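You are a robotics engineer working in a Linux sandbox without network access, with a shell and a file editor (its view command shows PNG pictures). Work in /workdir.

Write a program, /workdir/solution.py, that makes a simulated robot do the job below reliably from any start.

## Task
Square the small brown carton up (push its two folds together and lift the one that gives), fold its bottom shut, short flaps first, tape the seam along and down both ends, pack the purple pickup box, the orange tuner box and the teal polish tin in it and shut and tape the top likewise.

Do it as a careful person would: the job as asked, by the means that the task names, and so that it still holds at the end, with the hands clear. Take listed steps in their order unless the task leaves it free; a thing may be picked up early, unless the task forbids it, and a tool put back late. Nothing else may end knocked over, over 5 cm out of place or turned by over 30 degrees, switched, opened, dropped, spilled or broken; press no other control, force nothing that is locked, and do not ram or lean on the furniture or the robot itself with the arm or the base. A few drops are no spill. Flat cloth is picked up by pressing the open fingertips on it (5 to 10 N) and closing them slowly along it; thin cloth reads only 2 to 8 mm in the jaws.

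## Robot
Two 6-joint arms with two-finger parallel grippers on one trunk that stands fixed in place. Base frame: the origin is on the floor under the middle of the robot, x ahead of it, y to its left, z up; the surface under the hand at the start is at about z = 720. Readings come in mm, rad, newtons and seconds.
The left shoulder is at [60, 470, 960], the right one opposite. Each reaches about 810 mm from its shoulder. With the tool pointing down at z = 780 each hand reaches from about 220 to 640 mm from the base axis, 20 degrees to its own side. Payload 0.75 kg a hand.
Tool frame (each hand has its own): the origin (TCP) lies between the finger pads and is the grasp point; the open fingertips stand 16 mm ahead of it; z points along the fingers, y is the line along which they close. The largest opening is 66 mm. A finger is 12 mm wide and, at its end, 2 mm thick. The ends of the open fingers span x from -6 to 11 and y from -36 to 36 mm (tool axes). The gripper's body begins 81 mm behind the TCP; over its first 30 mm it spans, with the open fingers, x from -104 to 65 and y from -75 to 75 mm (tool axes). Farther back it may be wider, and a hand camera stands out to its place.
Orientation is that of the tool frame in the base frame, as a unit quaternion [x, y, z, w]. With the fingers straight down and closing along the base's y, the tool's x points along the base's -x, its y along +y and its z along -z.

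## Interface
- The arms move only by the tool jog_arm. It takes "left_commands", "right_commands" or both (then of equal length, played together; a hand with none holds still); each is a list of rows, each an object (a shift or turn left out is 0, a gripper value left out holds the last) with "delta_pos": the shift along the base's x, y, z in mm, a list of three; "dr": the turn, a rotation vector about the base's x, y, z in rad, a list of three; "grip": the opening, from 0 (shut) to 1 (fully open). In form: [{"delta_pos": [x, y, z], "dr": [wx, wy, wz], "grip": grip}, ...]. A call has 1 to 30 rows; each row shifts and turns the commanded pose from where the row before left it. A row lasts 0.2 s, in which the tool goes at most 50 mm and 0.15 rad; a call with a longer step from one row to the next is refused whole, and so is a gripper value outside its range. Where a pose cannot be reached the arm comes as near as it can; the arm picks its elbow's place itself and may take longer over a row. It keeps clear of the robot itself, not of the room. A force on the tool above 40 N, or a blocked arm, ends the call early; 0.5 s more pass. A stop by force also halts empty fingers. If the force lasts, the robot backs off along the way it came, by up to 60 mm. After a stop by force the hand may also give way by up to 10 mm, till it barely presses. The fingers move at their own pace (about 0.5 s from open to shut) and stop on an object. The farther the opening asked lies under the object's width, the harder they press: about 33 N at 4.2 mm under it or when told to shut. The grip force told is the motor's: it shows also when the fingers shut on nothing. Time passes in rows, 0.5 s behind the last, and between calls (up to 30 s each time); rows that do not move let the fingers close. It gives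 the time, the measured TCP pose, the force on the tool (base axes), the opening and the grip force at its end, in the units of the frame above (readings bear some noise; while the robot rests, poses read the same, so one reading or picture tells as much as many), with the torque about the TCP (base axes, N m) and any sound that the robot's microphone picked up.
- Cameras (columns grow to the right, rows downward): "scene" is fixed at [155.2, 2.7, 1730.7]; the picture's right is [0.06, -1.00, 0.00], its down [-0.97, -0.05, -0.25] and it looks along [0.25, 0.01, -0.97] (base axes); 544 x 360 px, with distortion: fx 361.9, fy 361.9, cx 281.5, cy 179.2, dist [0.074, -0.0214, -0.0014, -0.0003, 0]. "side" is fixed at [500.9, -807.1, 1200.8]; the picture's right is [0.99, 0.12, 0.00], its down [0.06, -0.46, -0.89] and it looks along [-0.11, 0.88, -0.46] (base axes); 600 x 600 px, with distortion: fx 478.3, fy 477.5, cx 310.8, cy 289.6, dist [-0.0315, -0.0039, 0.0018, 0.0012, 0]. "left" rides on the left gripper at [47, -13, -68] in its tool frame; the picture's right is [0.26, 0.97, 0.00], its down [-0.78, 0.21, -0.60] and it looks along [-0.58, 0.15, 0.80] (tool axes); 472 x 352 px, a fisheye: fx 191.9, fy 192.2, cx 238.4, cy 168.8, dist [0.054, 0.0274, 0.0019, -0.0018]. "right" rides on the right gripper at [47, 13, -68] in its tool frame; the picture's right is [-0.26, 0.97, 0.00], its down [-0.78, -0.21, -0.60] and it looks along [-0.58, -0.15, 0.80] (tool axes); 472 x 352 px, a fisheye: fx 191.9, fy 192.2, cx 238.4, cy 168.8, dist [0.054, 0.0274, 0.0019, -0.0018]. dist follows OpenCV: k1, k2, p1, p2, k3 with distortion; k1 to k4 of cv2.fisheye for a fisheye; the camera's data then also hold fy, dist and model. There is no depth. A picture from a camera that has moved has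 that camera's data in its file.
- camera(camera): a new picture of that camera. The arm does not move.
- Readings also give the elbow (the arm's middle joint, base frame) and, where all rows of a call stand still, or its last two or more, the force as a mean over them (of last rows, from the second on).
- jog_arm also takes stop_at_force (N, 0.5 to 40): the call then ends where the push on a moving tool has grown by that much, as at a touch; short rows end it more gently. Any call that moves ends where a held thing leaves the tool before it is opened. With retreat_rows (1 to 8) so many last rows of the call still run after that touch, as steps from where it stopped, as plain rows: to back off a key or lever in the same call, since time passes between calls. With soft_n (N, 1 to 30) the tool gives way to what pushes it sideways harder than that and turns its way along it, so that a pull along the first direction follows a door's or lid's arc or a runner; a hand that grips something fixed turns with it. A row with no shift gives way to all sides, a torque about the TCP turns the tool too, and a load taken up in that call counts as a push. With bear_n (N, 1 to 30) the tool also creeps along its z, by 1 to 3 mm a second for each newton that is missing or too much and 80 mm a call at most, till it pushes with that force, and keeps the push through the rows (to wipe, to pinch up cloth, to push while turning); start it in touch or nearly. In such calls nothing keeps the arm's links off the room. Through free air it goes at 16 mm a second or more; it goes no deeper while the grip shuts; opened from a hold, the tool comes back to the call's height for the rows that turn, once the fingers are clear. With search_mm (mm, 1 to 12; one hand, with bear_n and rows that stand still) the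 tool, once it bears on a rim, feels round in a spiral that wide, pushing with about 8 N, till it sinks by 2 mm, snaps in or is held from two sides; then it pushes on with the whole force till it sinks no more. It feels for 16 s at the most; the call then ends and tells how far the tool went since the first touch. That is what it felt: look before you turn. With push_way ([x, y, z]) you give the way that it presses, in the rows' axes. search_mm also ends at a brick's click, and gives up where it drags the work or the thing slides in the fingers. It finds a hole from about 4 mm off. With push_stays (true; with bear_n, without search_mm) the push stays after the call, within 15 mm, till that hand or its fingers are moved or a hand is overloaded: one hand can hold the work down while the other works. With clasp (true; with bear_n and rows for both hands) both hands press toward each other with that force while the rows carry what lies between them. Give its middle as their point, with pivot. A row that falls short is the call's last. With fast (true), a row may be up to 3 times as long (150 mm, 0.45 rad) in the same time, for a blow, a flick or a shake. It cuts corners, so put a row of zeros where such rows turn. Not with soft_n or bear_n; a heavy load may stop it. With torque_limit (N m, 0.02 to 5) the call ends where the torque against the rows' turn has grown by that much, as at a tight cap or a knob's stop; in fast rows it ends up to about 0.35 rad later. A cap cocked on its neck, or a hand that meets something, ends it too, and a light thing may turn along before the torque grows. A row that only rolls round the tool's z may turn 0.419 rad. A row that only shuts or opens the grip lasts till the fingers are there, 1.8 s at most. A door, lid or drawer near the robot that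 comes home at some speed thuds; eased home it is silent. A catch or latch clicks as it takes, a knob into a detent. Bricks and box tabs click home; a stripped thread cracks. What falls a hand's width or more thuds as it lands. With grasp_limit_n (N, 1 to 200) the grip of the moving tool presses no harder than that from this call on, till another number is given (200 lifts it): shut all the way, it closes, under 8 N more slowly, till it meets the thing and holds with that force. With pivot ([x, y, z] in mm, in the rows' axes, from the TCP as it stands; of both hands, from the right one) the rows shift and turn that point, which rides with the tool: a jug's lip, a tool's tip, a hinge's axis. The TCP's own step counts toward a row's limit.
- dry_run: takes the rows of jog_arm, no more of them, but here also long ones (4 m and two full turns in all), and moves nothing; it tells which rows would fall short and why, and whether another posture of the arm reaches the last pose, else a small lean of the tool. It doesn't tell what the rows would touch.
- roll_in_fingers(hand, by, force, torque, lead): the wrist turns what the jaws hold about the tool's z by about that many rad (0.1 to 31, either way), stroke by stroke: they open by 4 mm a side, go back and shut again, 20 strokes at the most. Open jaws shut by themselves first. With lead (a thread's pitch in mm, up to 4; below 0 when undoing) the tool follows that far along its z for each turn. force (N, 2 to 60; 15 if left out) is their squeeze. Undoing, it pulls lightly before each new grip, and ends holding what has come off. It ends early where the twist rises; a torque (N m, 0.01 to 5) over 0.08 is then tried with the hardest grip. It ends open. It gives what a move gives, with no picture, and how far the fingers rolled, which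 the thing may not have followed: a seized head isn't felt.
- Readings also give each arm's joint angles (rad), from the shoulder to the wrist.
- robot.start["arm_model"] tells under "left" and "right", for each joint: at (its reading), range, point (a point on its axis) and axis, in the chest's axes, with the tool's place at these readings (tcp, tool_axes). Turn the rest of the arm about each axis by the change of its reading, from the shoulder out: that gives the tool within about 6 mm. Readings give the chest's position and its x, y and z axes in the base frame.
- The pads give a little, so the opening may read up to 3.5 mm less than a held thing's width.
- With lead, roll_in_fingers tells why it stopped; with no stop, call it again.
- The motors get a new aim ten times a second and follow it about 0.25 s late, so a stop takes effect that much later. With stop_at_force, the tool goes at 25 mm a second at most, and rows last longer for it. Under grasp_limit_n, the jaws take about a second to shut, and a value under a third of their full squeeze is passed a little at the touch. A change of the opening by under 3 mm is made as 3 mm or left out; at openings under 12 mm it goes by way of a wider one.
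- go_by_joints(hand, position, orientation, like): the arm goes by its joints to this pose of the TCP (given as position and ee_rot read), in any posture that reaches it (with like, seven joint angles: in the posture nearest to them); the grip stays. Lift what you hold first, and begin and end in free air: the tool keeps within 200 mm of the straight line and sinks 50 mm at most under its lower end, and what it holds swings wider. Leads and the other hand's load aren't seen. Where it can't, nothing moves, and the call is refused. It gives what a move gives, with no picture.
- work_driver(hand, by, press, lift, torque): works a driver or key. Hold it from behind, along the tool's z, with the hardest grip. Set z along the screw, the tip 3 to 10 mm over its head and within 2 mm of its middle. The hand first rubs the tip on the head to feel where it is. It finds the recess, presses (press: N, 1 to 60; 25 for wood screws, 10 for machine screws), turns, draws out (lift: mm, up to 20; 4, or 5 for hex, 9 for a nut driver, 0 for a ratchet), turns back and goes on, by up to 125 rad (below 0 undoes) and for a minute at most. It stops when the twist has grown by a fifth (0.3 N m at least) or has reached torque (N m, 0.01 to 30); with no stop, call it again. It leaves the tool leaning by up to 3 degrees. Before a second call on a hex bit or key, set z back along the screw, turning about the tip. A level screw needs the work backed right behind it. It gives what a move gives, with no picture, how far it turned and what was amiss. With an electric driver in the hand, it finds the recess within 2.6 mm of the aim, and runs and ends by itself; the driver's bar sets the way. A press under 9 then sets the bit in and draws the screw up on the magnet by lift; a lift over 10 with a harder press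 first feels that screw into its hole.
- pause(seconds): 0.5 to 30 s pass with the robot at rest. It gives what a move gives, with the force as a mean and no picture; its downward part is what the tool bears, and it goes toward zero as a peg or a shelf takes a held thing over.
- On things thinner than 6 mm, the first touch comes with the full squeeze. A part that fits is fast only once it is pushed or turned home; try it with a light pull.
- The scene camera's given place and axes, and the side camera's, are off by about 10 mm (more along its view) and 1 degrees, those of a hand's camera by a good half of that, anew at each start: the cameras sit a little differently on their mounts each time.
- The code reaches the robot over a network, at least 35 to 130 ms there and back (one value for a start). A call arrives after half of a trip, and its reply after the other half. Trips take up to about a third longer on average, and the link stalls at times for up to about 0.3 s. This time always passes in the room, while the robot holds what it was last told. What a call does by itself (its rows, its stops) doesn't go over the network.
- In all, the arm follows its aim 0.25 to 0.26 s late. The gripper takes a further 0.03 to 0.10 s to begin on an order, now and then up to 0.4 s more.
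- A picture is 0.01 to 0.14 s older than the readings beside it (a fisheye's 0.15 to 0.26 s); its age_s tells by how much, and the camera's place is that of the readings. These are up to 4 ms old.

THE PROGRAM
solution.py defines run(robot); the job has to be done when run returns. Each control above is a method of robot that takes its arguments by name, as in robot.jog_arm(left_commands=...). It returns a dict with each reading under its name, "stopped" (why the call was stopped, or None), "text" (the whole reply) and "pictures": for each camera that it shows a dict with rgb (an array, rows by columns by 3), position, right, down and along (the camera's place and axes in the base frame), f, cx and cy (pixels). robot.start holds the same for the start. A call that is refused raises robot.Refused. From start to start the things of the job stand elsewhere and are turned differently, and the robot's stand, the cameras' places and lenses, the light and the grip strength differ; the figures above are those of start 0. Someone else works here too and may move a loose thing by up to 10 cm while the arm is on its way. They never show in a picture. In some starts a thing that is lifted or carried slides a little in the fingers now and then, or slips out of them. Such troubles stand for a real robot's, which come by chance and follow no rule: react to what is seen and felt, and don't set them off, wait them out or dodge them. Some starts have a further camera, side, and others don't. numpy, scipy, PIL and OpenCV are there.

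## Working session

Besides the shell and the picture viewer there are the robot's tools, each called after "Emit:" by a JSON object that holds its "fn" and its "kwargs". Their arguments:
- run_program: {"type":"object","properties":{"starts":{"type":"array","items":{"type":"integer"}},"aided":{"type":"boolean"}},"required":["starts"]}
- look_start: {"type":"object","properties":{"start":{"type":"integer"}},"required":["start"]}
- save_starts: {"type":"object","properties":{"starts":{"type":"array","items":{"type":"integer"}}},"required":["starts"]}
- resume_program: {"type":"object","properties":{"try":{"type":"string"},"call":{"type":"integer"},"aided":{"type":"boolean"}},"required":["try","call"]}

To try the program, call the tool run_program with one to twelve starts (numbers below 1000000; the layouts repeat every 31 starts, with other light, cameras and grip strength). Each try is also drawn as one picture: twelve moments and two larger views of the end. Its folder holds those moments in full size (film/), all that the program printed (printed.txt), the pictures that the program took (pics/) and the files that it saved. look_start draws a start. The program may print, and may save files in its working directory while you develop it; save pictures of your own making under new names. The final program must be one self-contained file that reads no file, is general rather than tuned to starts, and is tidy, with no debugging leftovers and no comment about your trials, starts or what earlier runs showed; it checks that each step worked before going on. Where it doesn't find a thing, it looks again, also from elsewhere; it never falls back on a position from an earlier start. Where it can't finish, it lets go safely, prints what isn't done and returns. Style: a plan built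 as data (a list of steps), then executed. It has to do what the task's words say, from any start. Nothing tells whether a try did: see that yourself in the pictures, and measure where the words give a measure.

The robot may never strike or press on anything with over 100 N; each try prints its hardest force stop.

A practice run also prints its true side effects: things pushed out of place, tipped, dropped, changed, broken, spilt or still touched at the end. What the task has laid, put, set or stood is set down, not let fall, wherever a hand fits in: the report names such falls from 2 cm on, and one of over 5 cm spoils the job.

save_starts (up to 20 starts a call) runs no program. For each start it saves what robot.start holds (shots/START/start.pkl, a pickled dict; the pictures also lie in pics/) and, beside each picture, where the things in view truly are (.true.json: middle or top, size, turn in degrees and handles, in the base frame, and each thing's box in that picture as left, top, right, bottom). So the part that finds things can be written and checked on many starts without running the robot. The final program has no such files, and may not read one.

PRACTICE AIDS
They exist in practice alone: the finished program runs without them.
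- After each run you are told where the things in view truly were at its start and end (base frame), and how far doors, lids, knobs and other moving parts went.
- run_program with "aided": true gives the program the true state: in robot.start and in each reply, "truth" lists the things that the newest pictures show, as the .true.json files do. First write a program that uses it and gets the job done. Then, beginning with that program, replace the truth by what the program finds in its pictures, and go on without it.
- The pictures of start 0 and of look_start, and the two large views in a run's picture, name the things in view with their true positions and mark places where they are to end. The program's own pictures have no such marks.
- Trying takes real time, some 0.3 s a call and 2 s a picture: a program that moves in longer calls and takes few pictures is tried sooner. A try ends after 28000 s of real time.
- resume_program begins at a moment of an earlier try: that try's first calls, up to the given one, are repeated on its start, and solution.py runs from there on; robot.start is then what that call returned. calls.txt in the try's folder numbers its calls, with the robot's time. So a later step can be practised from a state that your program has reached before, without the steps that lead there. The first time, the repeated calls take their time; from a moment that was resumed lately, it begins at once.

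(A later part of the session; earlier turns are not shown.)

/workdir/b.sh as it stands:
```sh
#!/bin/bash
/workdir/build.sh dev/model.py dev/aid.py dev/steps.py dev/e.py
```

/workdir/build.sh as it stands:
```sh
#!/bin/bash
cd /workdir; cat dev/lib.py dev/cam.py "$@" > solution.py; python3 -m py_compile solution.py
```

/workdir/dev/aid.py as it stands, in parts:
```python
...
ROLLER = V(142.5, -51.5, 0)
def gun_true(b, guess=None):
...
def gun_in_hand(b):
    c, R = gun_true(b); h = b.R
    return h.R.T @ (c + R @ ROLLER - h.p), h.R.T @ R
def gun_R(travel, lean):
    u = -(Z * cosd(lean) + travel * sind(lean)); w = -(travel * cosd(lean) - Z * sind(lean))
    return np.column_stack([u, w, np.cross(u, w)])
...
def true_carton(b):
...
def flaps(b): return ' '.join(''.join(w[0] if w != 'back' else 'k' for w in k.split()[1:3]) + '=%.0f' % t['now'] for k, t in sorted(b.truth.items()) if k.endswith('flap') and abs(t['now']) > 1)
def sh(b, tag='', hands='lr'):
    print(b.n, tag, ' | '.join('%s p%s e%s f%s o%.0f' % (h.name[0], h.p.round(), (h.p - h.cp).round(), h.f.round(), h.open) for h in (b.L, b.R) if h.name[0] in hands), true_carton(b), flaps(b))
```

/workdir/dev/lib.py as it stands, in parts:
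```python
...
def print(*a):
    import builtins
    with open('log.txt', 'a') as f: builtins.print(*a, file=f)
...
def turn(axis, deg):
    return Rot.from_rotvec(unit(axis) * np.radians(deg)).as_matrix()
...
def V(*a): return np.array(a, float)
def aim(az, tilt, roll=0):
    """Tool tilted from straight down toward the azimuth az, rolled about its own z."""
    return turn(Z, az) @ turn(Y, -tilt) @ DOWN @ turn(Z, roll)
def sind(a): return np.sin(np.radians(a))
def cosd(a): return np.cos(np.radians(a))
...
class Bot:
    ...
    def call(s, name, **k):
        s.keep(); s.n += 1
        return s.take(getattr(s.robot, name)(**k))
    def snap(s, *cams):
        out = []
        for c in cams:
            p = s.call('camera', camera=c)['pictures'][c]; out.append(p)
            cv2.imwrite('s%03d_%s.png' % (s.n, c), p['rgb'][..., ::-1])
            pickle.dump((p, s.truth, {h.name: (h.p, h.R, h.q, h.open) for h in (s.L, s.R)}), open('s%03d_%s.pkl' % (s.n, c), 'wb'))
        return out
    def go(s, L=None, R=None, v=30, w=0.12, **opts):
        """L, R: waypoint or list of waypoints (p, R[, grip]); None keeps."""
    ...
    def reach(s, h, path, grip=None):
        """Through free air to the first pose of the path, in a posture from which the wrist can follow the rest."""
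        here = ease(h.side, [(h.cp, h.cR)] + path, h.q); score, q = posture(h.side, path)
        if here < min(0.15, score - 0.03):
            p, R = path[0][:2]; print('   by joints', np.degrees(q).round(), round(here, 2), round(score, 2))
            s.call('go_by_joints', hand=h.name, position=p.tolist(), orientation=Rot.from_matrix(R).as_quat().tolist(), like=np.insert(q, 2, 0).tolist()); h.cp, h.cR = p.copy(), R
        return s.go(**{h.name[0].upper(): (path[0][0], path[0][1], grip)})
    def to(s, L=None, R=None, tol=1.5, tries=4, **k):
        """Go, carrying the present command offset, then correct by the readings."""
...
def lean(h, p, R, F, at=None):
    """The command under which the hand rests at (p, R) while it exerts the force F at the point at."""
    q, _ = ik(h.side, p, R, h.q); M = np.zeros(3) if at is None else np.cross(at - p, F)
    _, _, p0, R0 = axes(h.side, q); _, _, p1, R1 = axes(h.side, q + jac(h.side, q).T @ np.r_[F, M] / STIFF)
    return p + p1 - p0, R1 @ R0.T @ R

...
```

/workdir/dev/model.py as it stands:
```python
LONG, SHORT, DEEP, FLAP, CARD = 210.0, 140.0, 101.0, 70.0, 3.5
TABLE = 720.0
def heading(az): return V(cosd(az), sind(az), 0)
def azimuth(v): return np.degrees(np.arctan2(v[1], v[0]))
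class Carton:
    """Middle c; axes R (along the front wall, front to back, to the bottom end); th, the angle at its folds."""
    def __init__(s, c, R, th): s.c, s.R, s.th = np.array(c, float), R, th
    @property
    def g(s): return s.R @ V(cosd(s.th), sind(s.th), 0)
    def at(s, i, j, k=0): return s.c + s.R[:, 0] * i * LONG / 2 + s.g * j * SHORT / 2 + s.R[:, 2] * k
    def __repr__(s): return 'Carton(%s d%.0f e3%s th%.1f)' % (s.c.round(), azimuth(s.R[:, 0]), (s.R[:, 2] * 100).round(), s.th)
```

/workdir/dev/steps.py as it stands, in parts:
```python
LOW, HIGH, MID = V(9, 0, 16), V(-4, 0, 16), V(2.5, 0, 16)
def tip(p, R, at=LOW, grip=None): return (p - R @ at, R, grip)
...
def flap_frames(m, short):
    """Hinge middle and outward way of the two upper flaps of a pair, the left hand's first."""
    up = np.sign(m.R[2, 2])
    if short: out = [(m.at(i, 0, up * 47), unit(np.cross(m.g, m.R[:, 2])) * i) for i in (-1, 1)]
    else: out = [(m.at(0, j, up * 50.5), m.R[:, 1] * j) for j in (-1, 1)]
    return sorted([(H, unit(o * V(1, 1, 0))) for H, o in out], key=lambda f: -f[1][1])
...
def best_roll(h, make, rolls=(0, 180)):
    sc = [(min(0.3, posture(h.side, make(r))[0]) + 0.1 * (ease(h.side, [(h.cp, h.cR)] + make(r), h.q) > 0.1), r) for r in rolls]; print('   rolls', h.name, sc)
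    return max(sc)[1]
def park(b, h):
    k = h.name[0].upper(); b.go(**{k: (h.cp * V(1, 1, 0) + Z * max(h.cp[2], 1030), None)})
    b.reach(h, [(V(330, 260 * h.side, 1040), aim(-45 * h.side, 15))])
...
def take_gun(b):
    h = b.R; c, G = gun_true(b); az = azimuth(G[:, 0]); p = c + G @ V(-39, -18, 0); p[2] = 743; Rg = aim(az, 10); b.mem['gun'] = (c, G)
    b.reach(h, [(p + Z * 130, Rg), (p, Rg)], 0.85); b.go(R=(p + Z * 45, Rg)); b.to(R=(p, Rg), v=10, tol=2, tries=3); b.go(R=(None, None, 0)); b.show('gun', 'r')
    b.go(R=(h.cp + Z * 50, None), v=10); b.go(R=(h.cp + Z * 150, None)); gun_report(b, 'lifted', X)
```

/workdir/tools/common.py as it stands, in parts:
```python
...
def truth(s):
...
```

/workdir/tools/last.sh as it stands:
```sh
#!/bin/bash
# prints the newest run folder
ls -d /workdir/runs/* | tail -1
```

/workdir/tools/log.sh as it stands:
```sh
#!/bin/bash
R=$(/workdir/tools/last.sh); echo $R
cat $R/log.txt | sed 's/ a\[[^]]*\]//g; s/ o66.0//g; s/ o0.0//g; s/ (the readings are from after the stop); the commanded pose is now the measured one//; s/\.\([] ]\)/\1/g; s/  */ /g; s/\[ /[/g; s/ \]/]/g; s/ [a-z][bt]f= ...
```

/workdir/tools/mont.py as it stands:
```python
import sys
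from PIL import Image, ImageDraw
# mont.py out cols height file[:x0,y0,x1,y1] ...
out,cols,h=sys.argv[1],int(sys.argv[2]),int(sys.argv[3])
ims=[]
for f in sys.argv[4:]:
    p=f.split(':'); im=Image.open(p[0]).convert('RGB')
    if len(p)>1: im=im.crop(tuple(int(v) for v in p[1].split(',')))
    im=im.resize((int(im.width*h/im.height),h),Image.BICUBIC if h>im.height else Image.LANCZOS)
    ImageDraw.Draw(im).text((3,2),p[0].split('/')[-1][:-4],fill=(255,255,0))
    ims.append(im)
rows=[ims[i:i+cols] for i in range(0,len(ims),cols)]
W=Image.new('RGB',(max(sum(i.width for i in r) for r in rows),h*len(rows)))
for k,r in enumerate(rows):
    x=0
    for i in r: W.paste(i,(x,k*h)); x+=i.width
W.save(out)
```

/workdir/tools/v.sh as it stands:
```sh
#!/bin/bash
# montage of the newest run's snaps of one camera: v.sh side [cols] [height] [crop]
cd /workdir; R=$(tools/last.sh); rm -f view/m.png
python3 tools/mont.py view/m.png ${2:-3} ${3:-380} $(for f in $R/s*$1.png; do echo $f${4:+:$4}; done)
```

Emit:
{"fn": "resume_program", "kwargs": {"try": "028_start8", "call": 97, "aided": true}}

```text
start 8: the program ran to its end; ended at 306 s after 18 calls; force stops 0; side effects: none; picture: runs/030_start8/film.png
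truly, at the start (base frame, mm): small brown carton middle [357.0, -88.0, 722.0], turned -96.0 degrees; purple pickup box middle [477.0, 131.0, 749.0], turned -122.0 degrees; small brown carton inside top [313.0, -84.0, 793.0], turned -96.0 degrees; orange tuner box middle [399.0, 186.0, 751.0], turned -129.0 degrees; teal polish tin middle [322.0, 241.0, 754.0], turned -125.0 degrees; order board middle [399.0, 186.0, 724.0], turned -125.0 degrees; small brown carton left wall middle [361.0, -53.0, 728.0], turned to 2.0 degrees (shut 90.0, open 0.0); small brown carton left bottom flap middle [279.0, -45.0, 728.0], turned to 0.0 degrees (shut 90.0, open 0.0); small brown carton front bottom flap middle [271.0, -79.0, 722.0], turned to 0.0 degrees (shut 90.0, open 0.0); small brown carton left top flap middle [443.0, -62.0, 728.0], turned to 0.0 degrees (shut 90.0, open 0.0); small brown carton front top flap middle [443.0, -98.0, 722.0], turned to 0.0 degrees (shut 90.0, open 0.0); small brown carton back wall middle [342.0, -227.0, 731.0], turned to 178.0 degrees (shut 90.0, open 0.0); small brown carton back bottom flap middle [256.0, -218.0, 731.0], turned to 0.0 degrees (shut 90.0, open 0.0); small brown carton back top flap middle [428.0, -237.0, 731.0], turned to 0.0 degrees (shut 90.0, open 0.0); small brown carton right wall middle [338.0, -263.0, 724.0], turned to 2.0 degrees (shut 90.0, open 0.0); small brown carton right bottom flap middle [256.0, -254.0, 724.0], turned to -0.0 degrees (shut 90.0, open 0.0)
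truly, at the end (base frame, mm): small brown carton middle [342.0, -155.0, 841.0], turned -53.0 degrees; purple pickup box middle [477.0, 131.0, 749.0], turned -122.0 degrees; small brown carton inside top [399.0, -112.0, 886.0], turned -53.0 degrees; orange tuner box middle [399.0, 186.0, 751.0], turned -129.0 degrees; teal polish tin middle [322.0, 241.0, 754.0], turned -125.0 degrees; small brown carton left bottom flap middle [356.0, -55.0, 896.0], turned to 78.2 degrees (shut 90.0, open 0.0); small brown carton right bottom flap middle [446.0, -172.0, 904.0], turned to 63.7 degrees (shut 90.0, open 0.0); small brown carton left wall middle [335.0, -27.0, 841.0], turned to 89.1 degrees (shut 90.0, open 0.0); small brown carton right wall middle [465.0, -197.0, 841.0], turned to 89.1 degrees (shut 90.0, open 0.0); small brown carton back bottom flap middle [457.0, -70.0, 928.0], turned to 0.6 degrees (shut 90.0, open 0.0); small brown carton front bottom flap middle [343.0, -155.0, 928.0], turned to 1.0 degrees (shut 90.0, open 0.0); small brown carton back wall middle [458.0, -70.0, 841.0], turned to 90.9 degrees (shut 90.0, open 0.0); small brown carton left top flap middle [335.0, -27.0, 759.0], turned to -0.0 degrees (shut 90.0, open 0.0); small brown carton right top flap middle [464.0, -198.0, 759.0], turned to 0.0 degrees (shut 90.0, open 0.0); small brown carton back top flap middle [457.0, -70.0, 755.0], turned to 0.9 degrees (shut 90.0, open 0.0); small brown carton front top flap middle [342.0, -155.0, 755.0], turned to 0.2 degrees (shut 90.0, open 0.0)
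truly, parts that move: small brown carton left wall turns from 90 (shut) to 0 (open) degrees: 2 at the start, 2 to 89.1 on the way, 89.1 at the end; small brown carton left bottom flap turns from 90 (shut) to 0 (open) degrees: 0 at the start, 0 to 139.1 on the way, 78.2 at the end; small brown carton front bottom flap turns from 90 (shut) to 0 (open) degrees: 0 at the start, 0 to 1 on the way, 1 at the end; small brown carton left top flap turns from 90 (shut) to 0 (open) degrees: 0 at the start, 0 to 0 on the way, -0 at the end; small brown carton front top flap turns from 90 (shut) to 0 (open) degrees: 0 at the start, -0.4 to 0.9 on the way, 0.2 at the end; small brown carton back wall turns from 90 (shut) to 0 (open) degrees: 178 at the start, 90.9 to 178 on the way, 90.9 at the end; small brown carton back bottom flap turns from 90 (shut) to 0 (open) degrees: 0 at the start, 0 to 0.6 on the way, 0.6 at the end; small brown carton back top flap turns from 90 (shut) to 0 (open) degrees: 0 at the start, 0 to 1.1 on the way, 0.9 at the end
```

```bash
cd /workdir; tools/log.sh
```

```text
/workdir/runs/030_start8

 rolls left [(np.float64(0.4), 90), (np.float64(0.4), -90)]
 rolls right [(np.float64(0.4), 90), (np.float64(0.06198310065035262), -90)]
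100 phi45 l p[345 -46 940] e[1 0 8] f[0 -1 1] o0 | r p[469 -182 938] e[1 2 7] f[-0 0 1] o0 Carton([406 -115 841] d-50 e3[0 -0 100] th87.4) lb=75 rb=52
101 phi120 l p[353 -59 898] e[-0 0 7] f[-2 4 2] o0 | r p[459 -169 892] e[1 2 1] f[3 1 4] o0 Carton([406 -115 841] d-50 e3[0 -0 100] th87.3) kt=1 lb=105 rb=103
103 free l p[349 -49 930] e[2 1 -13] f[3 -4 0] o0 | r p[464 -179 935] e[-0 1 -8] f[0 -1 -2] o0 Carton([404 -115 841] d-50 e3[0 -0 100] th87.8) lb=75 rb=56
104 phi120 l p[353 -59 898] e[-1 -0 8] f[-0 2 2] o0 | r p[459 -169 891] e[1 2 0] f[5 4 3] o0 Carton([404 -115 841] d-51 e3[0 -0 100] th87.8) lb=104 rb=104
105 held l p[352 -59 898] e[-1 -0 7] f[-1 2 3] o0 | r p[458 -169 891] e[0 2 1] f[4 3 3] o0 Carton([404 -115 841] d-51 e3[0 -0 100] th87.9) lb=104 rb=104
106 free l p[348 -49 932] e[1 1 -11] f[3 -4 -0] o0 | r p[464 -178 938] e[-1 1 -5] f[-1 -1 -1] o0 Carton([402 -115 841] d-51 e3[0 -0 100] th88.4) lb=75 rb=62
107 phi120 l p[352 -59 898] e[-1 -0 8] f[-1 1 2] o0 | r p[459 -168 894] e[1 3 3] f[1 2 4] o0 Carton([403 -115 841] d-51 e3[0 -0 100] th88.4) lb=104 rb=100
108 held l p[352 -59 895] e[-2 0 4] f[0 -1 2] o0 | r p[458 -168 894] e[0 3 4] f[2 2 2] o0 Carton([402 -115 841] d-51 e3[0 -0 100] th88.4) lb=109 rb=100
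109 free l p[349 -50 931] e[1 0 -11] f[2 -6 0] o0 | r p[465 -179 942] e[0 1 -1] f[-3 -2 -1] o0 Carton([401 -115 841] d-52 e3[0 -0 100] th88.8) lb=75 rb=62
110 phi135 l p[352 -58 894] e[0 -2 12] f[1 -2 3] o0 | r p[459 -168 893] e[-2 7 11] f[-2 3 5] o0 Carton([401 -115 841] d-52 e3[0 -0 100] th88.8) lb=110 rb=102
111 free l p[348 -50 932] e[1 -0 -11] f[3 -6 -1] o0 | r p[465 -178 942] e[1 2 -0] f[-3 -1 -0] o0 Carton([400 -114 841] d-52 e3[0 -0 100] th89.0) lb=75 rb=62
112 phi150 l p[348 -52 876] e[1 -1 1] f[4 -7 3] o0 | r p[460 -167 887] e[-4 13 12] f[-1 2 5] o0 Carton([401 -114 841] d-52 e3[0 -0 100] th89.0) lb=139 rb=111
114 free l p[347 -50 932] e[-0 0 -10] f[4 -4 -1] o0 | r p[465 -179 934] e[1 1 -8] f[-0 0 -1] o0 Carton([400 -113 841] d-53 e3[0 -0 100] th89.1) lb=78 rb=64
115 later l p[346 -49 936] e[-1 1 -7] f[0 -2 -1] o0 | r p[466 -178 939] e[2 1 -3] f[1 0 -1] o0 Carton([400 -113 841] d-53 e3[0 -0 100] th89.1) lb=78 rb=64
```

```bash
cd /workdir
cat > dev/e.py <<'E'
RESUME=(30,115)
def main(b):
    L, R = b.L, b.R; b.go(L=(L.cp + Z * 110, None), R=(R.cp + Z * 110, None))
    m = true_carton(b); fl = flap_frames(m, False); e = -m.R[:, 0] * 45
    def path(f, az, roll, phis):
        H, o = f
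        return [tip(H + e + 60 * (Z * cosd(p) - o * sind(p)) + 6 * (o * cosd(p) + Z * sind(p)), aim(az, np.interp(p, (0, 90), (55, 45)), roll), MID, 0) for p in phis]
    def whole(f, az, roll): p = path(f, az, roll, [-25, 0, 45, 90, 110]); return [(p[0][0] + Z * 70, p[0][1])] + p
    azs = [-100, 80]; rolls = [best_roll(h, lambda r: whole(f, az, r)) for h, f, az in zip((L, R), fl, azs)]
    park(b, R)
    for h, f, az, r in zip((L, R), fl, azs, rolls): b.reach(h, whole(f, az, r), 0)
    def both(phis): return dict(L=path(fl[0], azs[0], rolls[0], phis), R=path(fl[1], azs[1], rolls[1], phis))
    b.to(**{k: v[0] for k, v in both([-25]).items()}, tries=3); sh(b, 'start'); dz = {'L': L.cp[2] - L.p[2], 'R': R.cp[2] - R.p[2]}
    for phi in (0, 10, 20, 30, 40, 50, 60, 70):
        m = true_carton(b); now = min(b.truth['carton %s bottom flap' % k]['now'] for k in ('front', 'back')); goal = both([phi]); level = both([min(phi, now + 10)])
        cmd = {k: (goal[k][0][0] * V(1, 1, 0) + Z * (level[k][0][0][2] + dz[k]), goal[k][0][1]) for k in goal}
        b.go(**cmd, v=6); sh(b, 'phi%d' % phi)
        for k, h in (('L', L), ('R', R)): dz[k] += 0.7 * (level[k][0][0][2] - h.p[2])
    b.snap('side')
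E
./b.sh
```

```text
(no output)
```

Emit:
{"fn": "resume_program", "kwargs": {"try": "030_start8", "call": 115, "aided": true}}

```text
start 8: the program ran to its end; ended at 333 s after 16 calls; force stops 0; side effects: order carton back bottom is still touched; order carton front bottom is still touched; picture: runs/031_start8/film.png
truly, at the start (base frame, mm): small brown carton middle [357.0, -88.0, 722.0], turned -96.0 degrees; purple pickup box middle [477.0, 131.0, 749.0], turned -122.0 degrees; small brown carton inside top [313.0, -84.0, 793.0], turned -96.0 degrees; orange tuner box middle [399.0, 186.0, 751.0], turned -129.0 degrees; teal polish tin middle [322.0, 241.0, 754.0], turned -125.0 degrees; order board middle [399.0, 186.0, 724.0], turned -125.0 degrees; small brown carton left wall middle [361.0, -53.0, 728.0], turned to 2.0 degrees (shut 90.0, open 0.0); small brown carton left bottom flap middle [279.0, -45.0, 728.0], turned to 0.0 degrees (shut 90.0, open 0.0); small brown carton front bottom flap middle [271.0, -79.0, 722.0], turned to 0.0 degrees (shut 90.0, open 0.0); small brown carton left top flap middle [443.0, -62.0, 728.0], turned to 0.0 degrees (shut 90.0, open 0.0); small brown carton front top flap middle [443.0, -98.0, 722.0], turned to 0.0 degrees (shut 90.0, open 0.0); small brown carton back wall middle [342.0, -227.0, 731.0], turned to 178.0 degrees (shut 90.0, open 0.0); small brown carton back bottom flap middle [256.0, -218.0, 731.0], turned to 0.0 degrees (shut 90.0, open 0.0); small brown carton back top flap middle [428.0, -237.0, 731.0], turned to 0.0 degrees (shut 90.0, open 0.0); small brown carton right wall middle [338.0, -263.0, 724.0], turned to 2.0 degrees (shut 90.0, open 0.0); small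 brown carton right bottom flap middle [256.0, -254.0, 724.0], turned to -0.0 degrees (shut 90.0, open 0.0)
truly, at the end (base frame, mm): small brown carton middle [365.0, -110.0, 844.0], turned -63.0 degrees; purple pickup box middle [477.0, 131.0, 749.0], turned -122.0 degrees; small brown carton inside top [427.0, -79.0, 892.0], turned -63.0 degrees; orange tuner box middle [399.0, 186.0, 751.0], turned -129.0 degrees; teal polish tin middle [322.0, 241.0, 754.0], turned -125.0 degrees; small brown carton front bottom flap middle [364.0, -112.0, 930.0], turned to 4.2 degrees (shut 90.0, open 0.0); small brown carton back bottom flap middle [486.0, -50.0, 936.0], turned to 6.7 degrees (shut 90.0, open 0.0); small brown carton left bottom flap middle [395.0, -15.0, 903.0], turned to 78.2 degrees (shut 90.0, open 0.0); small brown carton back wall middle [493.0, -45.0, 850.0], turned to 90.0 degrees (shut 90.0, open 0.0); small brown carton right bottom flap middle [460.0, -146.0, 908.0], turned to 64.2 degrees (shut 90.0, open 0.0); small brown carton left wall middle [380.0, 18.0, 849.0], turned to 90.0 degrees (shut 90.0, open 0.0); small brown carton right wall middle [477.0, -172.0, 845.0], turned to 90.0 degrees (shut 90.0, open 0.0); small brown carton front top flap middle [366.0, -107.0, 757.0], turned to -1.7 degrees (shut 90.0, open 0.0); small brown carton back top flap middle [495.0, -41.0, 764.0], turned to 0.9 degrees (shut 90.0, open 0.0); small brown carton left top flap middle [383.0, 22.0, 767.0], turned to -0.0 degrees (shut 90.0, open 0.0); small brown carton right top flap middle [479.0, -169.0, 762.0], turned to 0.0 degrees (shut 90.0, open 0.0)
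truly, parts that move: small brown carton left wall turns from 90 (shut) to 0 (open) degrees: 2 at the start, 2 to 90 on the way, 90 at the end; small brown carton left bottom flap turns from 90 (shut) to 0 (open) degrees: 0 at the start, 0 to 139.1 on the way, 78.2 at the end; small brown carton front bottom flap turns from 90 (shut) to 0 (open) degrees: 0 at the start, 0 to 8.5 on the way, 4.2 at the end; small brown carton left top flap turns from 90 (shut) to 0 (open) degrees: 0 at the start, 0 to 0 on the way, -0 at the end; small brown carton front top flap turns from 90 (shut) to 0 (open) degrees: 0 at the start, -1.7 to 0.9 on the way, -1.7 at the end; small brown carton back wall turns from 90 (shut) to 0 (open) degrees: 178 at the start, 90 to 178 on the way, 90 at the end; small brown carton back bottom flap turns from 90 (shut) to 0 (open) degrees: 0 at the start, 0 to 6.7 on the way, 6.7 at the end; small brown carton back top flap turns from 90 (shut) to 0 (open) degrees: 0 at the start, 0 to 1.1 on the way, 0.9 at the end
```

```bash
cd /workdir; tools/log.sh
```

```text
/workdir/runs/031_start8

 rolls left [(np.float64(0.4), 0), (np.float64(0.3), 180)]
 rolls right [(np.float64(0.4), 0), (np.float64(0.4), 180)]
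122 start l p[455 -5 954] e[1 -1 8] f[1 -1 1] o0 | r p[289 -151 951] e[2 -0 10] f[1 -0 1] o0 Carton([400 -113 841] d-53 e3[0 -0 100] th89.1) lb=78 rb=64
123 phi0 l p[438 -20 946] e[2 -0 -9] f[4 -2 -1] o0 | r p[307 -138 953] e[-2 -2 4] f[-3 -2 -0] o0 Carton([400 -111 841] d-53 e3[0 0 100] th89.1) fb=1 lb=78 rb=64
124 phi10 l p[438 -18 951] e[11 9 -16] f[5 -0 1] o0 | r p[315 -132 956] e[-2 -3 3] f[-4 -3 -1] o0 Carton([402 -109 844] d-52 e3[2 2 100] th88.4) kb=3 fb=5 lb=78 rb=64
125 phi20 l p[441 -16 957] e[22 17 -19] f[8 3 -2] o0 | r p[321 -124 958] e[-5 -1 2] f[-7 -5 0] o0 Carton([403 -104 845] d-54 e3[4 1 100] th89.2) kb=5 fb=8 lb=78 rb=64
126 phi30 l p[446 -12 959] e[35 27 -21] f[8 4 -4] o0 | r p[324 -117 957] e[-9 -1 1] f[-9 -8 0] o0 Carton([408 -97 845] d-56 e3[3 -1 100] th89.1) kb=5 fb=8 lb=78 rb=64
127 phi40 l p[453 -10 963] e[49 35 -20] f[9 5 -3] o0 | r p[330 -111 958] e[-11 -0 0] f[-11 -8 0] o0 Carton([413 -90 846] d-58 e3[2 -4 100] th89.1) kb=5 fb=8 lb=78 rb=64
128 phi50 l p[457 -7 964] e[60 43 -19] f[13 7 -2] o0 | r p[333 -104 958] e[-15 2 -1] f[-13 -10 -1] o0 Carton([417 -85 847] d-60 e3[1 -4 100] th89.0) kb=5 fb=8 lb=78 rb=64
 ! 129 stopped in row 2 (left hand): the arm was blocked; the commanded pose is now the measured one []
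129 phi60 l p[466 -2 966] e[0 0 0] f[-1 2 -0] o0 | r p[335 -100 957] e[0 0 0] f[-0 0 -0] o0 Carton([426 -79 847] d-61 e3[-2 -4 100] th88.9) kb=4 fb=4 lb=78 rb=64
 ! 130 stopped in row 17 (left hand): the arm was blocked; the commanded pose is now the measured one []
130 phi70 l p[466 -2 967] e[0 0 0] f[-3 1 -1] o0 | r p[337 -97 956] e[0 0 0] f[-1 -1 0] o0 Carton([428 -77 847] d-63 e3[-3 -4 100] th90.0) kb=7 fb=4 ft=-2 lb=78 rb=64
```

```bash
cd /workdir
cat >> dev/steps.py <<'E'
def finger(p, R, side, gap, F=None, h=None):
    """The pose that puts the tip of the finger on that side (along the tool's y) at p."""
    at = MID + Y * side * gap / 2
    q = lean(h, p - R @ at, R, F, p) if F is not None else (p - R @ at, R)
    return (*q, gap / 66)
def fork(b, h, corner, along, inward, tag=''):
    """corner: where the hinges of the short and the long flap meet; along, inward: the ways into the carton from there."""
    k = h.name[0].upper(); R0 = aim(azimuth(along), 62); side = np.sign(R0[:, 1] @ inward); ax = np.cross(Z, inward); I = corner + along * 38 + inward * 36
    b.reach(h, [finger(I + Z * 110 - along * 25, R0, side, 66), finger(I, R0, side, 66), finger(I, turn(ax, 80) @ R0, side, 0)], 1)
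    b.to(**{k: finger(I + Z * 55 - along * 10, R0, side, 66)}, tries=3); off = h.cp - h.p; sh(b, 'over')
    def at(a, gap, dz, F, ds=0): p = finger(I + Z * dz + inward * ds, turn(ax, a) @ R0, side, gap, -Z * F, h); return (p[0] + off * V(1, 1, 0), p[1], p[2])
    b.go(**{k: at(0, 66, -4, 9)}, v=10); sh(b, 'down'); b.snap('side')
    for a, gap, dz, F, ds in ((20, 62, -2, 9, 0), (35, 52, 0, 9, 4), (50, 40, 3, 8, 8), (65, 24, 6, 6, 10), (78, 8, 9, 4, 12)):
        b.go(**{k: at(a, gap, dz, F, ds)}, w=0.07); sh(b, 'a%d' % a)
    b.snap('side', 'scene'); b.call('pause', seconds=4)
    b.go(**{k: (h.cp + Z * 6, None, 0.3)}); b.go(**{k: (h.cp - along * 70 + Z * 8, None)}, v=12); sh(b, 'out'); b.go(**{k: (h.cp + Z * 100, None)})
E
cat > dev/e.py <<'E'
RESUME=(30,115)
def main(b):
    L, R = b.L, b.R; b.go(L=(L.cp + Z * 110, None), R=(R.cp + Z * 110, None))
    m = true_carton(b); e1, e2 = m.R[:, 0], m.R[:, 1]
    p = m.at(1, -1, 49) - e1 * 38 + e2 * 38; Rr = aim(azimuth(-e1), 52)
    b.reach(R, [tip(p + Z * 100, Rr, MID), tip(p, Rr, MID)], 0); b.to(R=tip(p + Z * 50, Rr, MID), tries=3); off = (R.cp - R.p) * V(1, 1, 0)
    q = finger(p - Z * 10, Rr, 1, 0, -Z * 10, R); b.go(R=(q[0] + off, q[1]), v=8); sh(b, 'A held')
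    m = true_carton(b); fork(b, L, m.at(-1, 1, 49), m.R[:, 0], -m.R[:, 1]); b.go(R=(R.cp + Z * 100, None), v=15); sh(b, 'free'); b.snap('side')
E
./b.sh
```

```text
(no output)
```

Emit:
{"fn": "resume_program", "kwargs": {"try": "030_start8", "call": 115, "aided": true}}

```text
start 8: the program ran to its end; ended at 343 s after 22 calls; force stops 0; side effects: none; picture: runs/032_start8/film.png
truly, at the start (base frame, mm): small brown carton middle [357.0, -88.0, 722.0], turned -96.0 degrees; purple pickup box middle [477.0, 131.0, 749.0], turned -122.0 degrees; small brown carton inside top [313.0, -84.0, 793.0], turned -96.0 degrees; orange tuner box middle [399.0, 186.0, 751.0], turned -129.0 degrees; teal polish tin middle [322.0, 241.0, 754.0], turned -125.0 degrees; order board middle [399.0, 186.0, 724.0], turned -125.0 degrees; small brown carton left wall middle [361.0, -53.0, 728.0], turned to 2.0 degrees (shut 90.0, open 0.0); small brown carton left bottom flap middle [279.0, -45.0, 728.0], turned to 0.0 degrees (shut 90.0, open 0.0); small brown carton front bottom flap middle [271.0, -79.0, 722.0], turned to 0.0 degrees (shut 90.0, open 0.0); small brown carton left top flap middle [443.0, -62.0, 728.0], turned to 0.0 degrees (shut 90.0, open 0.0); small brown carton front top flap middle [443.0, -98.0, 722.0], turned to 0.0 degrees (shut 90.0, open 0.0); small brown carton back wall middle [342.0, -227.0, 731.0], turned to 178.0 degrees (shut 90.0, open 0.0); small brown carton back bottom flap middle [256.0, -218.0, 731.0], turned to 0.0 degrees (shut 90.0, open 0.0); small brown carton back top flap middle [428.0, -237.0, 731.0], turned to 0.0 degrees (shut 90.0, open 0.0); small brown carton right wall middle [338.0, -263.0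, 724.0], turned to 2.0 degrees (shut 90.0, open 0.0); small brown carton right bottom flap middle [256.0, -254.0, 724.0], turned to -0.0 degrees (shut 90.0, open 0.0)
truly, at the end (base frame, mm): small brown carton middle [334.0, -165.0, 841.0], turned -40.0 degrees; purple pickup box middle [477.0, 131.0, 749.0], turned -122.0 degrees; small brown carton inside top [380.0, -110.0, 886.0], turned -40.0 degrees; orange tuner box middle [399.0, 186.0, 751.0], turned -129.0 degrees; teal polish tin middle [322.0, 241.0, 754.0], turned -125.0 degrees; small brown carton right bottom flap middle [437.0, -156.0, 891.0], turned to 86.2 degrees (shut 90.0, open 0.0); small brown carton front bottom flap middle [334.0, -166.0, 928.0], turned to -1.5 degrees (shut 90.0, open 0.0); small brown carton left bottom flap middle [326.0, -66.0, 894.0], turned to 80.0 degrees (shut 90.0, open 0.0); small brown carton back bottom flap middle [419.0, -69.0, 924.0], turned to 25.6 degrees (shut 90.0, open 0.0); small brown carton right wall middle [464.0, -179.0, 841.0], turned to 88.4 degrees (shut 90.0, open 0.0); small brown carton left wall middle [299.0, -43.0, 841.0], turned to 88.4 degrees (shut 90.0, open 0.0); small brown carton back wall middle [429.0, -57.0, 841.0], turned to 91.6 degrees (shut 90.0, open 0.0); small brown carton right top flap middle [464.0, -179.0, 759.0], turned to 0.0 degrees (shut 90.0, open 0.0); small brown carton front top flap middle [335.0, -164.0, 755.0], turned to 1.9 degrees (shut 90.0, open 0.0); small brown carton left top flap middle [299.0, -43.0, 759.0], turned to -0.0 degrees (shut 90.0, open 0.0); small brown carton back top flap middle [428.0, -57.0, 755.0], turned to 0.8 degrees (shut 90.0, open 0.0)
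truly, parts that move: small brown carton left wall turns from 90 (shut) to 0 (open) degrees: 2 at the start, 2 to 92.6 on the way, 88.4 at the end; small brown carton left bottom flap turns from 90 (shut) to 0 (open) degrees: 0 at the start, 0 to 110.5 on the way, 80 at the end; small brown carton front bottom flap turns from 90 (shut) to 0 (open) degrees: 0 at the start, -2.4 to 1 on the way, -1.5 at the end; small brown carton left top flap turns from 90 (shut) to 0 (open) degrees: 0 at the start, 0 to 0 on the way, -0 at the end; small brown carton front top flap turns from 90 (shut) to 0 (open) degrees: 0 at the start, 0 to 11.7 on the way, 1.9 at the end; small brown carton back wall turns from 90 (shut) to 0 (open) degrees: 178 at the start, 87.4 to 178 on the way, 91.6 at the end; small brown carton back bottom flap turns from 90 (shut) to 0 (open) degrees: 0 at the start, 0 to 49.9 on the way, 25.6 at the end; small brown carton back top flap turns from 90 (shut) to 0 (open) degrees: 0 at the start, -3.2 to 1.8 on the way, 0.8 at the end
```

```bash
cd /workdir; tools/log.sh; tools/v.sh side 3 400 100,100,500,440
```

```text
/workdir/runs/032_start8

120 A held l p[347 -51 1050] e[0 -1 -2] f[-1 1 -0] o0 | r p[416 -197 890] e[1 5 11] f[-2 1 5] o0 Carton([400 -113 841] d-53 e3[0 -0 100] th89.1) lb=78 rb=109
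 ? ik left margin 0.51 jump 1.16 [61.7 25.9 61.4 -3.8 60.2 -74.1] [350.3 -45.9 1049.7]
 ? ik left margin 0.82 jump 0.64 [54.8 20.1 105 13.8 -7.2 -12.8] [399.7 -1.3 955.3]
 ! 122 None ["left hand out of reach, approached as far as the arm can: row 1 (row 1: the arm can't take that pose from this posture; short by 16.0 mm and 0.0 rad)"]
122 over l p[393 7 1009] e[0 0 0] f[0 -1 2] o66 | r p[416 -196 889] e[1 5 10] f[-2 1 4] o0 Carton([400 -113 842] d-53 e3[0 -1 100] th89.1) lb=78 rb=110
 ? ik left margin 0.65 jump 1.46 [54.8 29.7 105.5 6.2 -14.4 -6.7] [400.8 -3.2 875.5]
123 down l p[403 -6 896] e[2 -3 20] f[-3 4 16] o66 | r p[416 -196 888] e[1 5 10] f[-2 1 4] o0 Carton([400 -113 841] d-53 e3[0 -0 100] th89.1) lb=110 rb=111
125 a20 l p[401 -10 909] e[5 -2 21] f[-3 7 20] o61 | r p[416 -197 888] e[1 5 10] f[-1 0 4] o0 Carton([399 -113 841] d-53 e3[0 -0 100] th89.1) lb=106 rb=111
126 a35 l p[392 -16 917] e[7 1 24] f[-2 7 17] o51 | r p[415 -197 888] e[1 5 10] f[-2 1 3] o0 Carton([399 -114 841] d-53 e3[0 -0 100] th88.6) kb=9 ft=3 lb=99 rb=111
127 a50 l p[384 -24 921] e[8 2 24] f[-3 9 19] o39 | r p[415 -197 888] e[1 5 9] f[-1 1 3] o0 Carton([397 -119 841] d-52 e3[0 -0 100] th87.2) kb=25 kt=-2 ft=5 lb=95 rb=110
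128 a65 l p[377 -30 918] e[10 4 20] f[-1 7 17] o23 | r p[415 -197 888] e[1 4 9] f[-2 0 3] o0 Carton([394 -132 841] d-48 e3[0 0 100] th87.2) kb=33 kt=-3 ft=4 lb=94 rb=107
129 a78 l p[360 -41 913] e[-2 -2 16] f[-4 8 19] o12 | r p[414 -196 889] e[-0 5 10] f[-3 0 6] o0 Carton([384 -144 846] d-48 e3[-4 4 100] th87.1) kb=50 kt=-2 ft=12 lb=93 rb=112
134 out l p[322 13 911] e[1 -4 0] f[4 -8 2] o20 | r p[412 -193 888] e[-3 9 10] f[-1 3 4] o0 Carton([377 -106 841] d-39 e3[0 0 100] th92.6) kb=34 fb=-2 ft=2 lb=88 rb=114
136 free l p[320 18 996] e[0 1 -14] f[0 -1 -2] o20 | r p[417 -200 971] e[2 2 -8] f[1 0 -1] o0 Carton([382 -111 841] d-40 e3[0 0 100] th88.4) kb=26 fb=-2 ft=2 lb=80 rb=86
```

View /workdir/view/m.png

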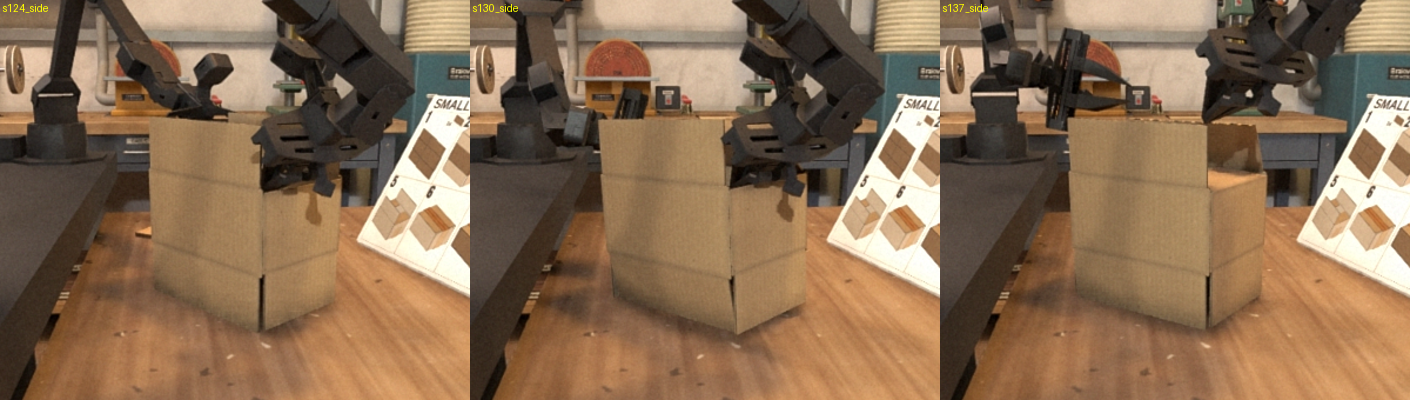

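```bash
cd /workdir
cat > dev/e.py <<'E'
RESUME=(32,137)
def main(b):
    L, R = b.L, b.R; b.go(L=(L.cp + Z * 40, None), R=(R.cp + Z * 70, None))
    m = true_carton(b); fl = flap_frames(m, False); e = -m.R[:, 0] * 20
    def one(h, f, az, roll, p, F=0):
        H, o = f; n = o * cosd(p) + Z * sind(p); pt = H + e + 55 * (Z * cosd(p) - o * sind(p)) + 6 * n; Rg = aim(az, np.interp(p, (0, 90), (50, 40)), roll)
        return (*lean(h, pt - Rg @ MID, Rg, -n * F, pt), 0)
    azs = [-100, 80]; park(b, R); park(b, L)
    for h, f, az in zip((L, R), fl, azs): p = one(h, f, az, 0, -25); b.reach(h, [(p[0] + Z * 70, p[1]), p, one(h, f, az, 0, 90)], 0)
    b.to(L=one(L, fl[0], azs[0], 0, 5), R=one(R, fl[1], azs[1], 0, -25), tries=3); sh(b, 'start')
    for pl, pr, Fl, Fr in ((30, 0, 2, 1), (40, 10, 7, 7), (45, 25, 8, 9), (55, 45, 7, 7), (70, 65, 5, 5), (90, 90, 6, 6)):
        b.go(L=one(L, fl[0], azs[0], 0, pl, Fl), R=one(R, fl[1], azs[1], 0, pr, Fr), v=6); sh(b, 'phi%d' % pr)
    b.snap('side'); b.call('pause', seconds=6); b.go(L=(L.p + Z * 90, None), R=(R.p + Z * 90, None)); sh(b, 'free'); b.snap('side')
    park(b, L); park(b, R); take_gun(b); b.snap('side')
E
./b.sh
```

```text
(no output)
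```

Emit:
{"fn": "resume_program", "kwargs": {"try": "032_start8", "call": 137, "aided": true}}

```text
start 8: the program ran to its end; ended at 398 s after 34 calls; force stops 0; side effects: tape gun is still touched; picture: runs/033_start8/film.png
truly, at the start (base frame, mm): small brown carton middle [357.0, -88.0, 722.0], turned -96.0 degrees; purple pickup box middle [477.0, 131.0, 749.0], turned -122.0 degrees; small brown carton inside top [313.0, -84.0, 793.0], turned -96.0 degrees; orange tuner box middle [399.0, 186.0, 751.0], turned -129.0 degrees; teal polish tin middle [322.0, 241.0, 754.0], turned -125.0 degrees; order board middle [399.0, 186.0, 724.0], turned -125.0 degrees; small brown carton left wall middle [361.0, -53.0, 728.0], turned to 2.0 degrees (shut 90.0, open 0.0); small brown carton left bottom flap middle [279.0, -45.0, 728.0], turned to 0.0 degrees (shut 90.0, open 0.0); small brown carton front bottom flap middle [271.0, -79.0, 722.0], turned to 0.0 degrees (shut 90.0, open 0.0); small brown carton left top flap middle [443.0, -62.0, 728.0], turned to 0.0 degrees (shut 90.0, open 0.0); small brown carton front top flap middle [443.0, -98.0, 722.0], turned to 0.0 degrees (shut 90.0, open 0.0); small brown carton back wall middle [342.0, -227.0, 731.0], turned to 178.0 degrees (shut 90.0, open 0.0); small brown carton back bottom flap middle [256.0, -218.0, 731.0], turned to 0.0 degrees (shut 90.0, open 0.0); small brown carton back top flap middle [428.0, -237.0, 731.0], turned to 0.0 degrees (shut 90.0, open 0.0); small brown carton right wall middle [338.0, -263.0, 724.0], turned to 2.0 degrees (shut 90.0, open 0.0); small brown carton right bottom flap middle [256.0, -254.0, 724.0], turned to -0.0 degrees (shut 90.0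, open 0.0)
truly, at the end (base frame, mm): small brown carton middle [333.0, -170.0, 841.0], turned -39.0 degrees; purple pickup box middle [477.0, 131.0, 749.0], turned -122.0 degrees; small brown carton inside top [378.0, -114.0, 886.0], turned -39.0 degrees; orange tuner box middle [399.0, 186.0, 751.0], turned -129.0 degrees; teal polish tin middle [322.0, 241.0, 754.0], turned -125.0 degrees; red tape gun middle [376.0, -535.0, 919.0], turned -18.0 degrees; order board middle [399.0, 186.0, 724.0], turned -125.0 degrees; small brown carton left bottom flap middle [323.0, -69.0, 890.0], turned to 86.7 degrees (shut 90.0, open 0.0); small brown carton left wall middle [296.0, -47.0, 841.0], turned to 89.7 degrees (shut 90.0, open 0.0); small brown carton back bottom flap middle [407.0, -81.0, 914.0], turned to 51.8 degrees (shut 90.0, open 0.0); small brown carton back wall middle [424.0, -59.0, 841.0], turned to 90.3 degrees (shut 90.0, open 0.0); small brown carton front bottom flap middle [350.0, -149.0, 916.0], turned to 47.7 degrees (shut 90.0, open 0.0); small brown carton right wall middle [461.0, -182.0, 841.0], turned to 89.7 degrees (shut 90.0, open 0.0); small brown carton right bottom flap middle [434.0, -159.0, 890.0], turned to 87.1 degrees (shut 90.0, open 0.0); blue flannel middle [680.0, -601.0, 737.0], its own corners [[650.0, -528.0, 721.0], [606.0, -628.0, 722.0], [703.0, -697.0, 727.0], [754.0, -521.0, 723.0]], 30% lying open; small brown carton front top flap middle [333.0, -169.0, 755.0], turned to 1.6 degrees (shut 90.0, open 0.0)
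truly, parts that move: small brown carton left wall turns from 90 (shut) to 0 (open) degrees: 2 at the start, 2 to 92.6 on the way, 89.7 at the end; small brown carton left bottom flap turns from 90 (shut) to 0 (open) degrees: 0 at the start, 0 to 110.5 on the way, 86.7 at the end; small brown carton front bottom flap turns from 90 (shut) to 0 (open) degrees: 0 at the start, -2.4 to 83.5 on the way, 47.7 at the end; small brown carton left top flap turns from 90 (shut) to 0 (open) degrees: 0 at the start, 0 to 0 on the way, -0 at the end; small brown carton front top flap turns from 90 (shut) to 0 (open) degrees: 0 at the start, -1.5 to 11.7 on the way, 1.6 at the end; small brown carton back wall turns from 90 (shut) to 0 (open) degrees: 178 at the start, 87.4 to 178 on the way, 90.3 at the end; small brown carton back bottom flap turns from 90 (shut) to 0 (open) degrees: 0 at the start, 0 to 90.3 on the way, 51.8 at the end; small brown carton back top flap turns from 90 (shut) to 0 (open) degrees: 0 at the start, -3.8 to 7.1 on the way, -0.8 at the end
```

```bash
cd /workdir; tools/log.sh; tools/v.sh side 3 400 100,100,500,440
```

```text
/workdir/runs/033_start8

 by joints [37 -13 109 2 69 -9] -0.3 0.7
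148 start l p[415 -35 961] e[-3 1 -10] f[-3 3 0] o0 | r p[301 -183 952] e[6 0 10] f[-0 -0 1] o0 Carton([382 -111 841] d-40 e3[0 0 100] th88.4) kb=26 fb=-2 ft=2 lb=80 rb=86
149 phi0 l p[400 -50 948] e[8 8 -6] f[-0 3 3] o0 | r p[317 -168 964] e[2 -2 4] f[-3 -4 -1] o0 Carton([380 -113 841] d-39 e3[0 0 100] th88.4) kb=26 fb=4 ft=2 lb=80 rb=86
150 phi10 l p[401 -51 946] e[32 21 4] f[1 10 10] o0 | r p[323 -162 964] e[-1 -5 2] f[-7 -9 1] o0 Carton([383 -113 841] d-39 e3[0 0 100] th88.3) kb=29 kt=2 fb=10 ft=1 lb=81 rb=87
151 phi25 l p[408 -48 946] e[42 28 9] f[-1 19 14] o0 | r p[335 -154 963] e[2 -8 6] f[-8 -14 7] o0 Carton([390 -109 841] d-39 e3[0 0 100] th88.7) kb=30 kt=7 fb=14 ft=-2 lb=82 rb=86
152 phi45 l p[393 -61 933] e[25 15 3] f[3 4 7] o0 | r p[345 -137 950] e[3 -3 6] f[-3 -5 2] o0 Carton([381 -114 841] d-40 e3[0 0 100] th89.9) kb=53 fb=40 lb=87 rb=87
153 phi65 l p[389 -67 923] e[16 10 4] f[0 5 8] o0 | r p[353 -127 937] e[5 -3 8] f[-3 -5 5] o0 Carton([381 -114 841] d-40 e3[0 0 100] th89.9) kb=72 fb=57 lb=88 rb=88
154 phi90 l p[385 -73 913] e[8 2 15] f[-4 8 15] o0 | r p[357 -123 913] e[6 -3 10] f[-1 -2 5] o0 Carton([378 -118 841] d-40 e3[0 0 100] th89.7) kb=90 kt=-4 fb=83 ft=4 lb=90 rb=90
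157 free l p[383 -74 992] e[-2 -1 -10] f[-4 4 -2] o0 | r p[358 -122 995] e[2 1 -7] f[0 0 -2] o0 Carton([378 -114 841] d-39 e3[0 0 100] th89.7) kb=52 fb=48 ft=2 lb=87 rb=87
 by joints [37 -13 109 2 69 -9] 0.08 0.7
168 gun r p[334 -538 742] e[3.2 4.5 9.7] f[1 0.8 3.4] o22.5
 gun lifted roller [478.1 -623.1 848.9] lean -61 n [41 -22 88] in hand [-154 -44 101] u [-82 -5 57] M [1 22 -1]
```

View /workdir/view/m.png

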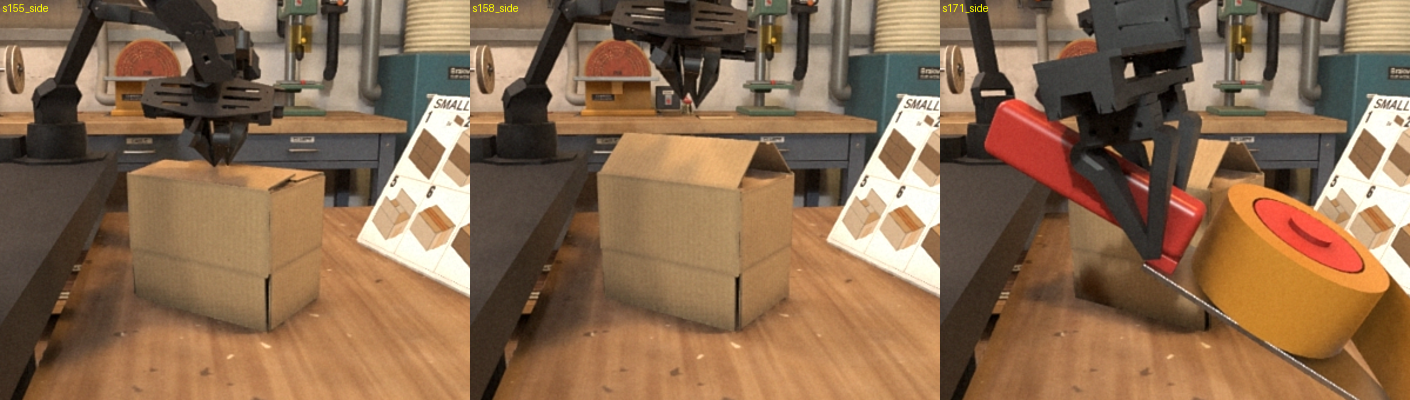

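```bash
cd /workdir
cat > dev/e.py <<'E'
RESUME=(33,171)
def main(b):
    L, R = b.L, b.R; m = true_carton(b); T = -m.R[:, 0]; top = m.c + Z * 52.3; o, G = gun_in_hand(b)
    def roll(s, z, lam, F=None):
        Rg = gun_R(T, lam) @ G.T; p = top + T * s + Z * z
        return (p - Rg @ o, Rg) if F is None else lean(R, p - Rg @ o, Rg, F, p)
    def rep(tag):
        c, Gw = gun_true(b); r = c + Gw @ ROLLER - true_carton(b).c - Z * 52.3; o1, G1 = gun_in_hand(b)
        print(b.n, tag, 'roller', V(r @ T, r @ np.cross(Z, T), r[2]).round(), 'lean %.0f' % np.degrees(np.arctan2(-Gw[:, 0] @ T, -Gw[2, 0])), 'hand', o1.round(), 'fR', V(R.f @ T, R.f[2]).round(), 'fL', V(L.f @ T, L.f[2]).round(), true_carton(b), flaps(b))
        for k, t in b.truth.items():
            if 'tape' in k and k != 'red tape gun': print(k, t)
    Rl = aim(azimuth(-T), 38); p = top + T * 55
    b.reach(L, [tip(p + Z * 110, Rl, MID), tip(p, Rl, MID)], 1); b.to(L=tip(p + Z * 70, Rl, MID), tries=3); off = (L.cp - L.p) * V(1, 1, 0)
    q = lean(L, p + Z * 4 - Rl @ MID, Rl, -Z * 8); b.go(L=(q[0] + off, q[1]), v=8); sh(b, 'held', 'l')
    b.go(R=(R.cp + Z * 120, None)); b.reach(R, [roll(-190, 0, -10), roll(-135, -45, -10), roll(0, 11, 0), roll(120, -40, 50)]); rep('turned'); o, G = gun_in_hand(b)
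    b.to(R=roll(-140, -45, -10), v=15, tries=3); off = R.cp - R.p; rep('near'); o, G = gun_in_hand(b)
    def step(s, z, lam, F, tag=''): q = roll(s, z, lam, F); b.go(R=(q[0] + off, q[1]), v=5); rep(tag)
    step(-119, -45, -10, T * 2); step(-119, -45, -10, T * 4); b.snap('side'); step(-119, -20, -10, T * 4); step(-119, 0, -10, T * 3); b.snap('side')
    step(-116, 8, -5, T * 2 - Z * 2); step(-108, 11, 0, T - Z * 4); step(-80, 11, 0, T - Z * 6); step(-30, 11, 0, T - Z * 6); b.snap('side', 'scene', 'left', 'right')
E
./b.sh
```

```text
(no output)
```

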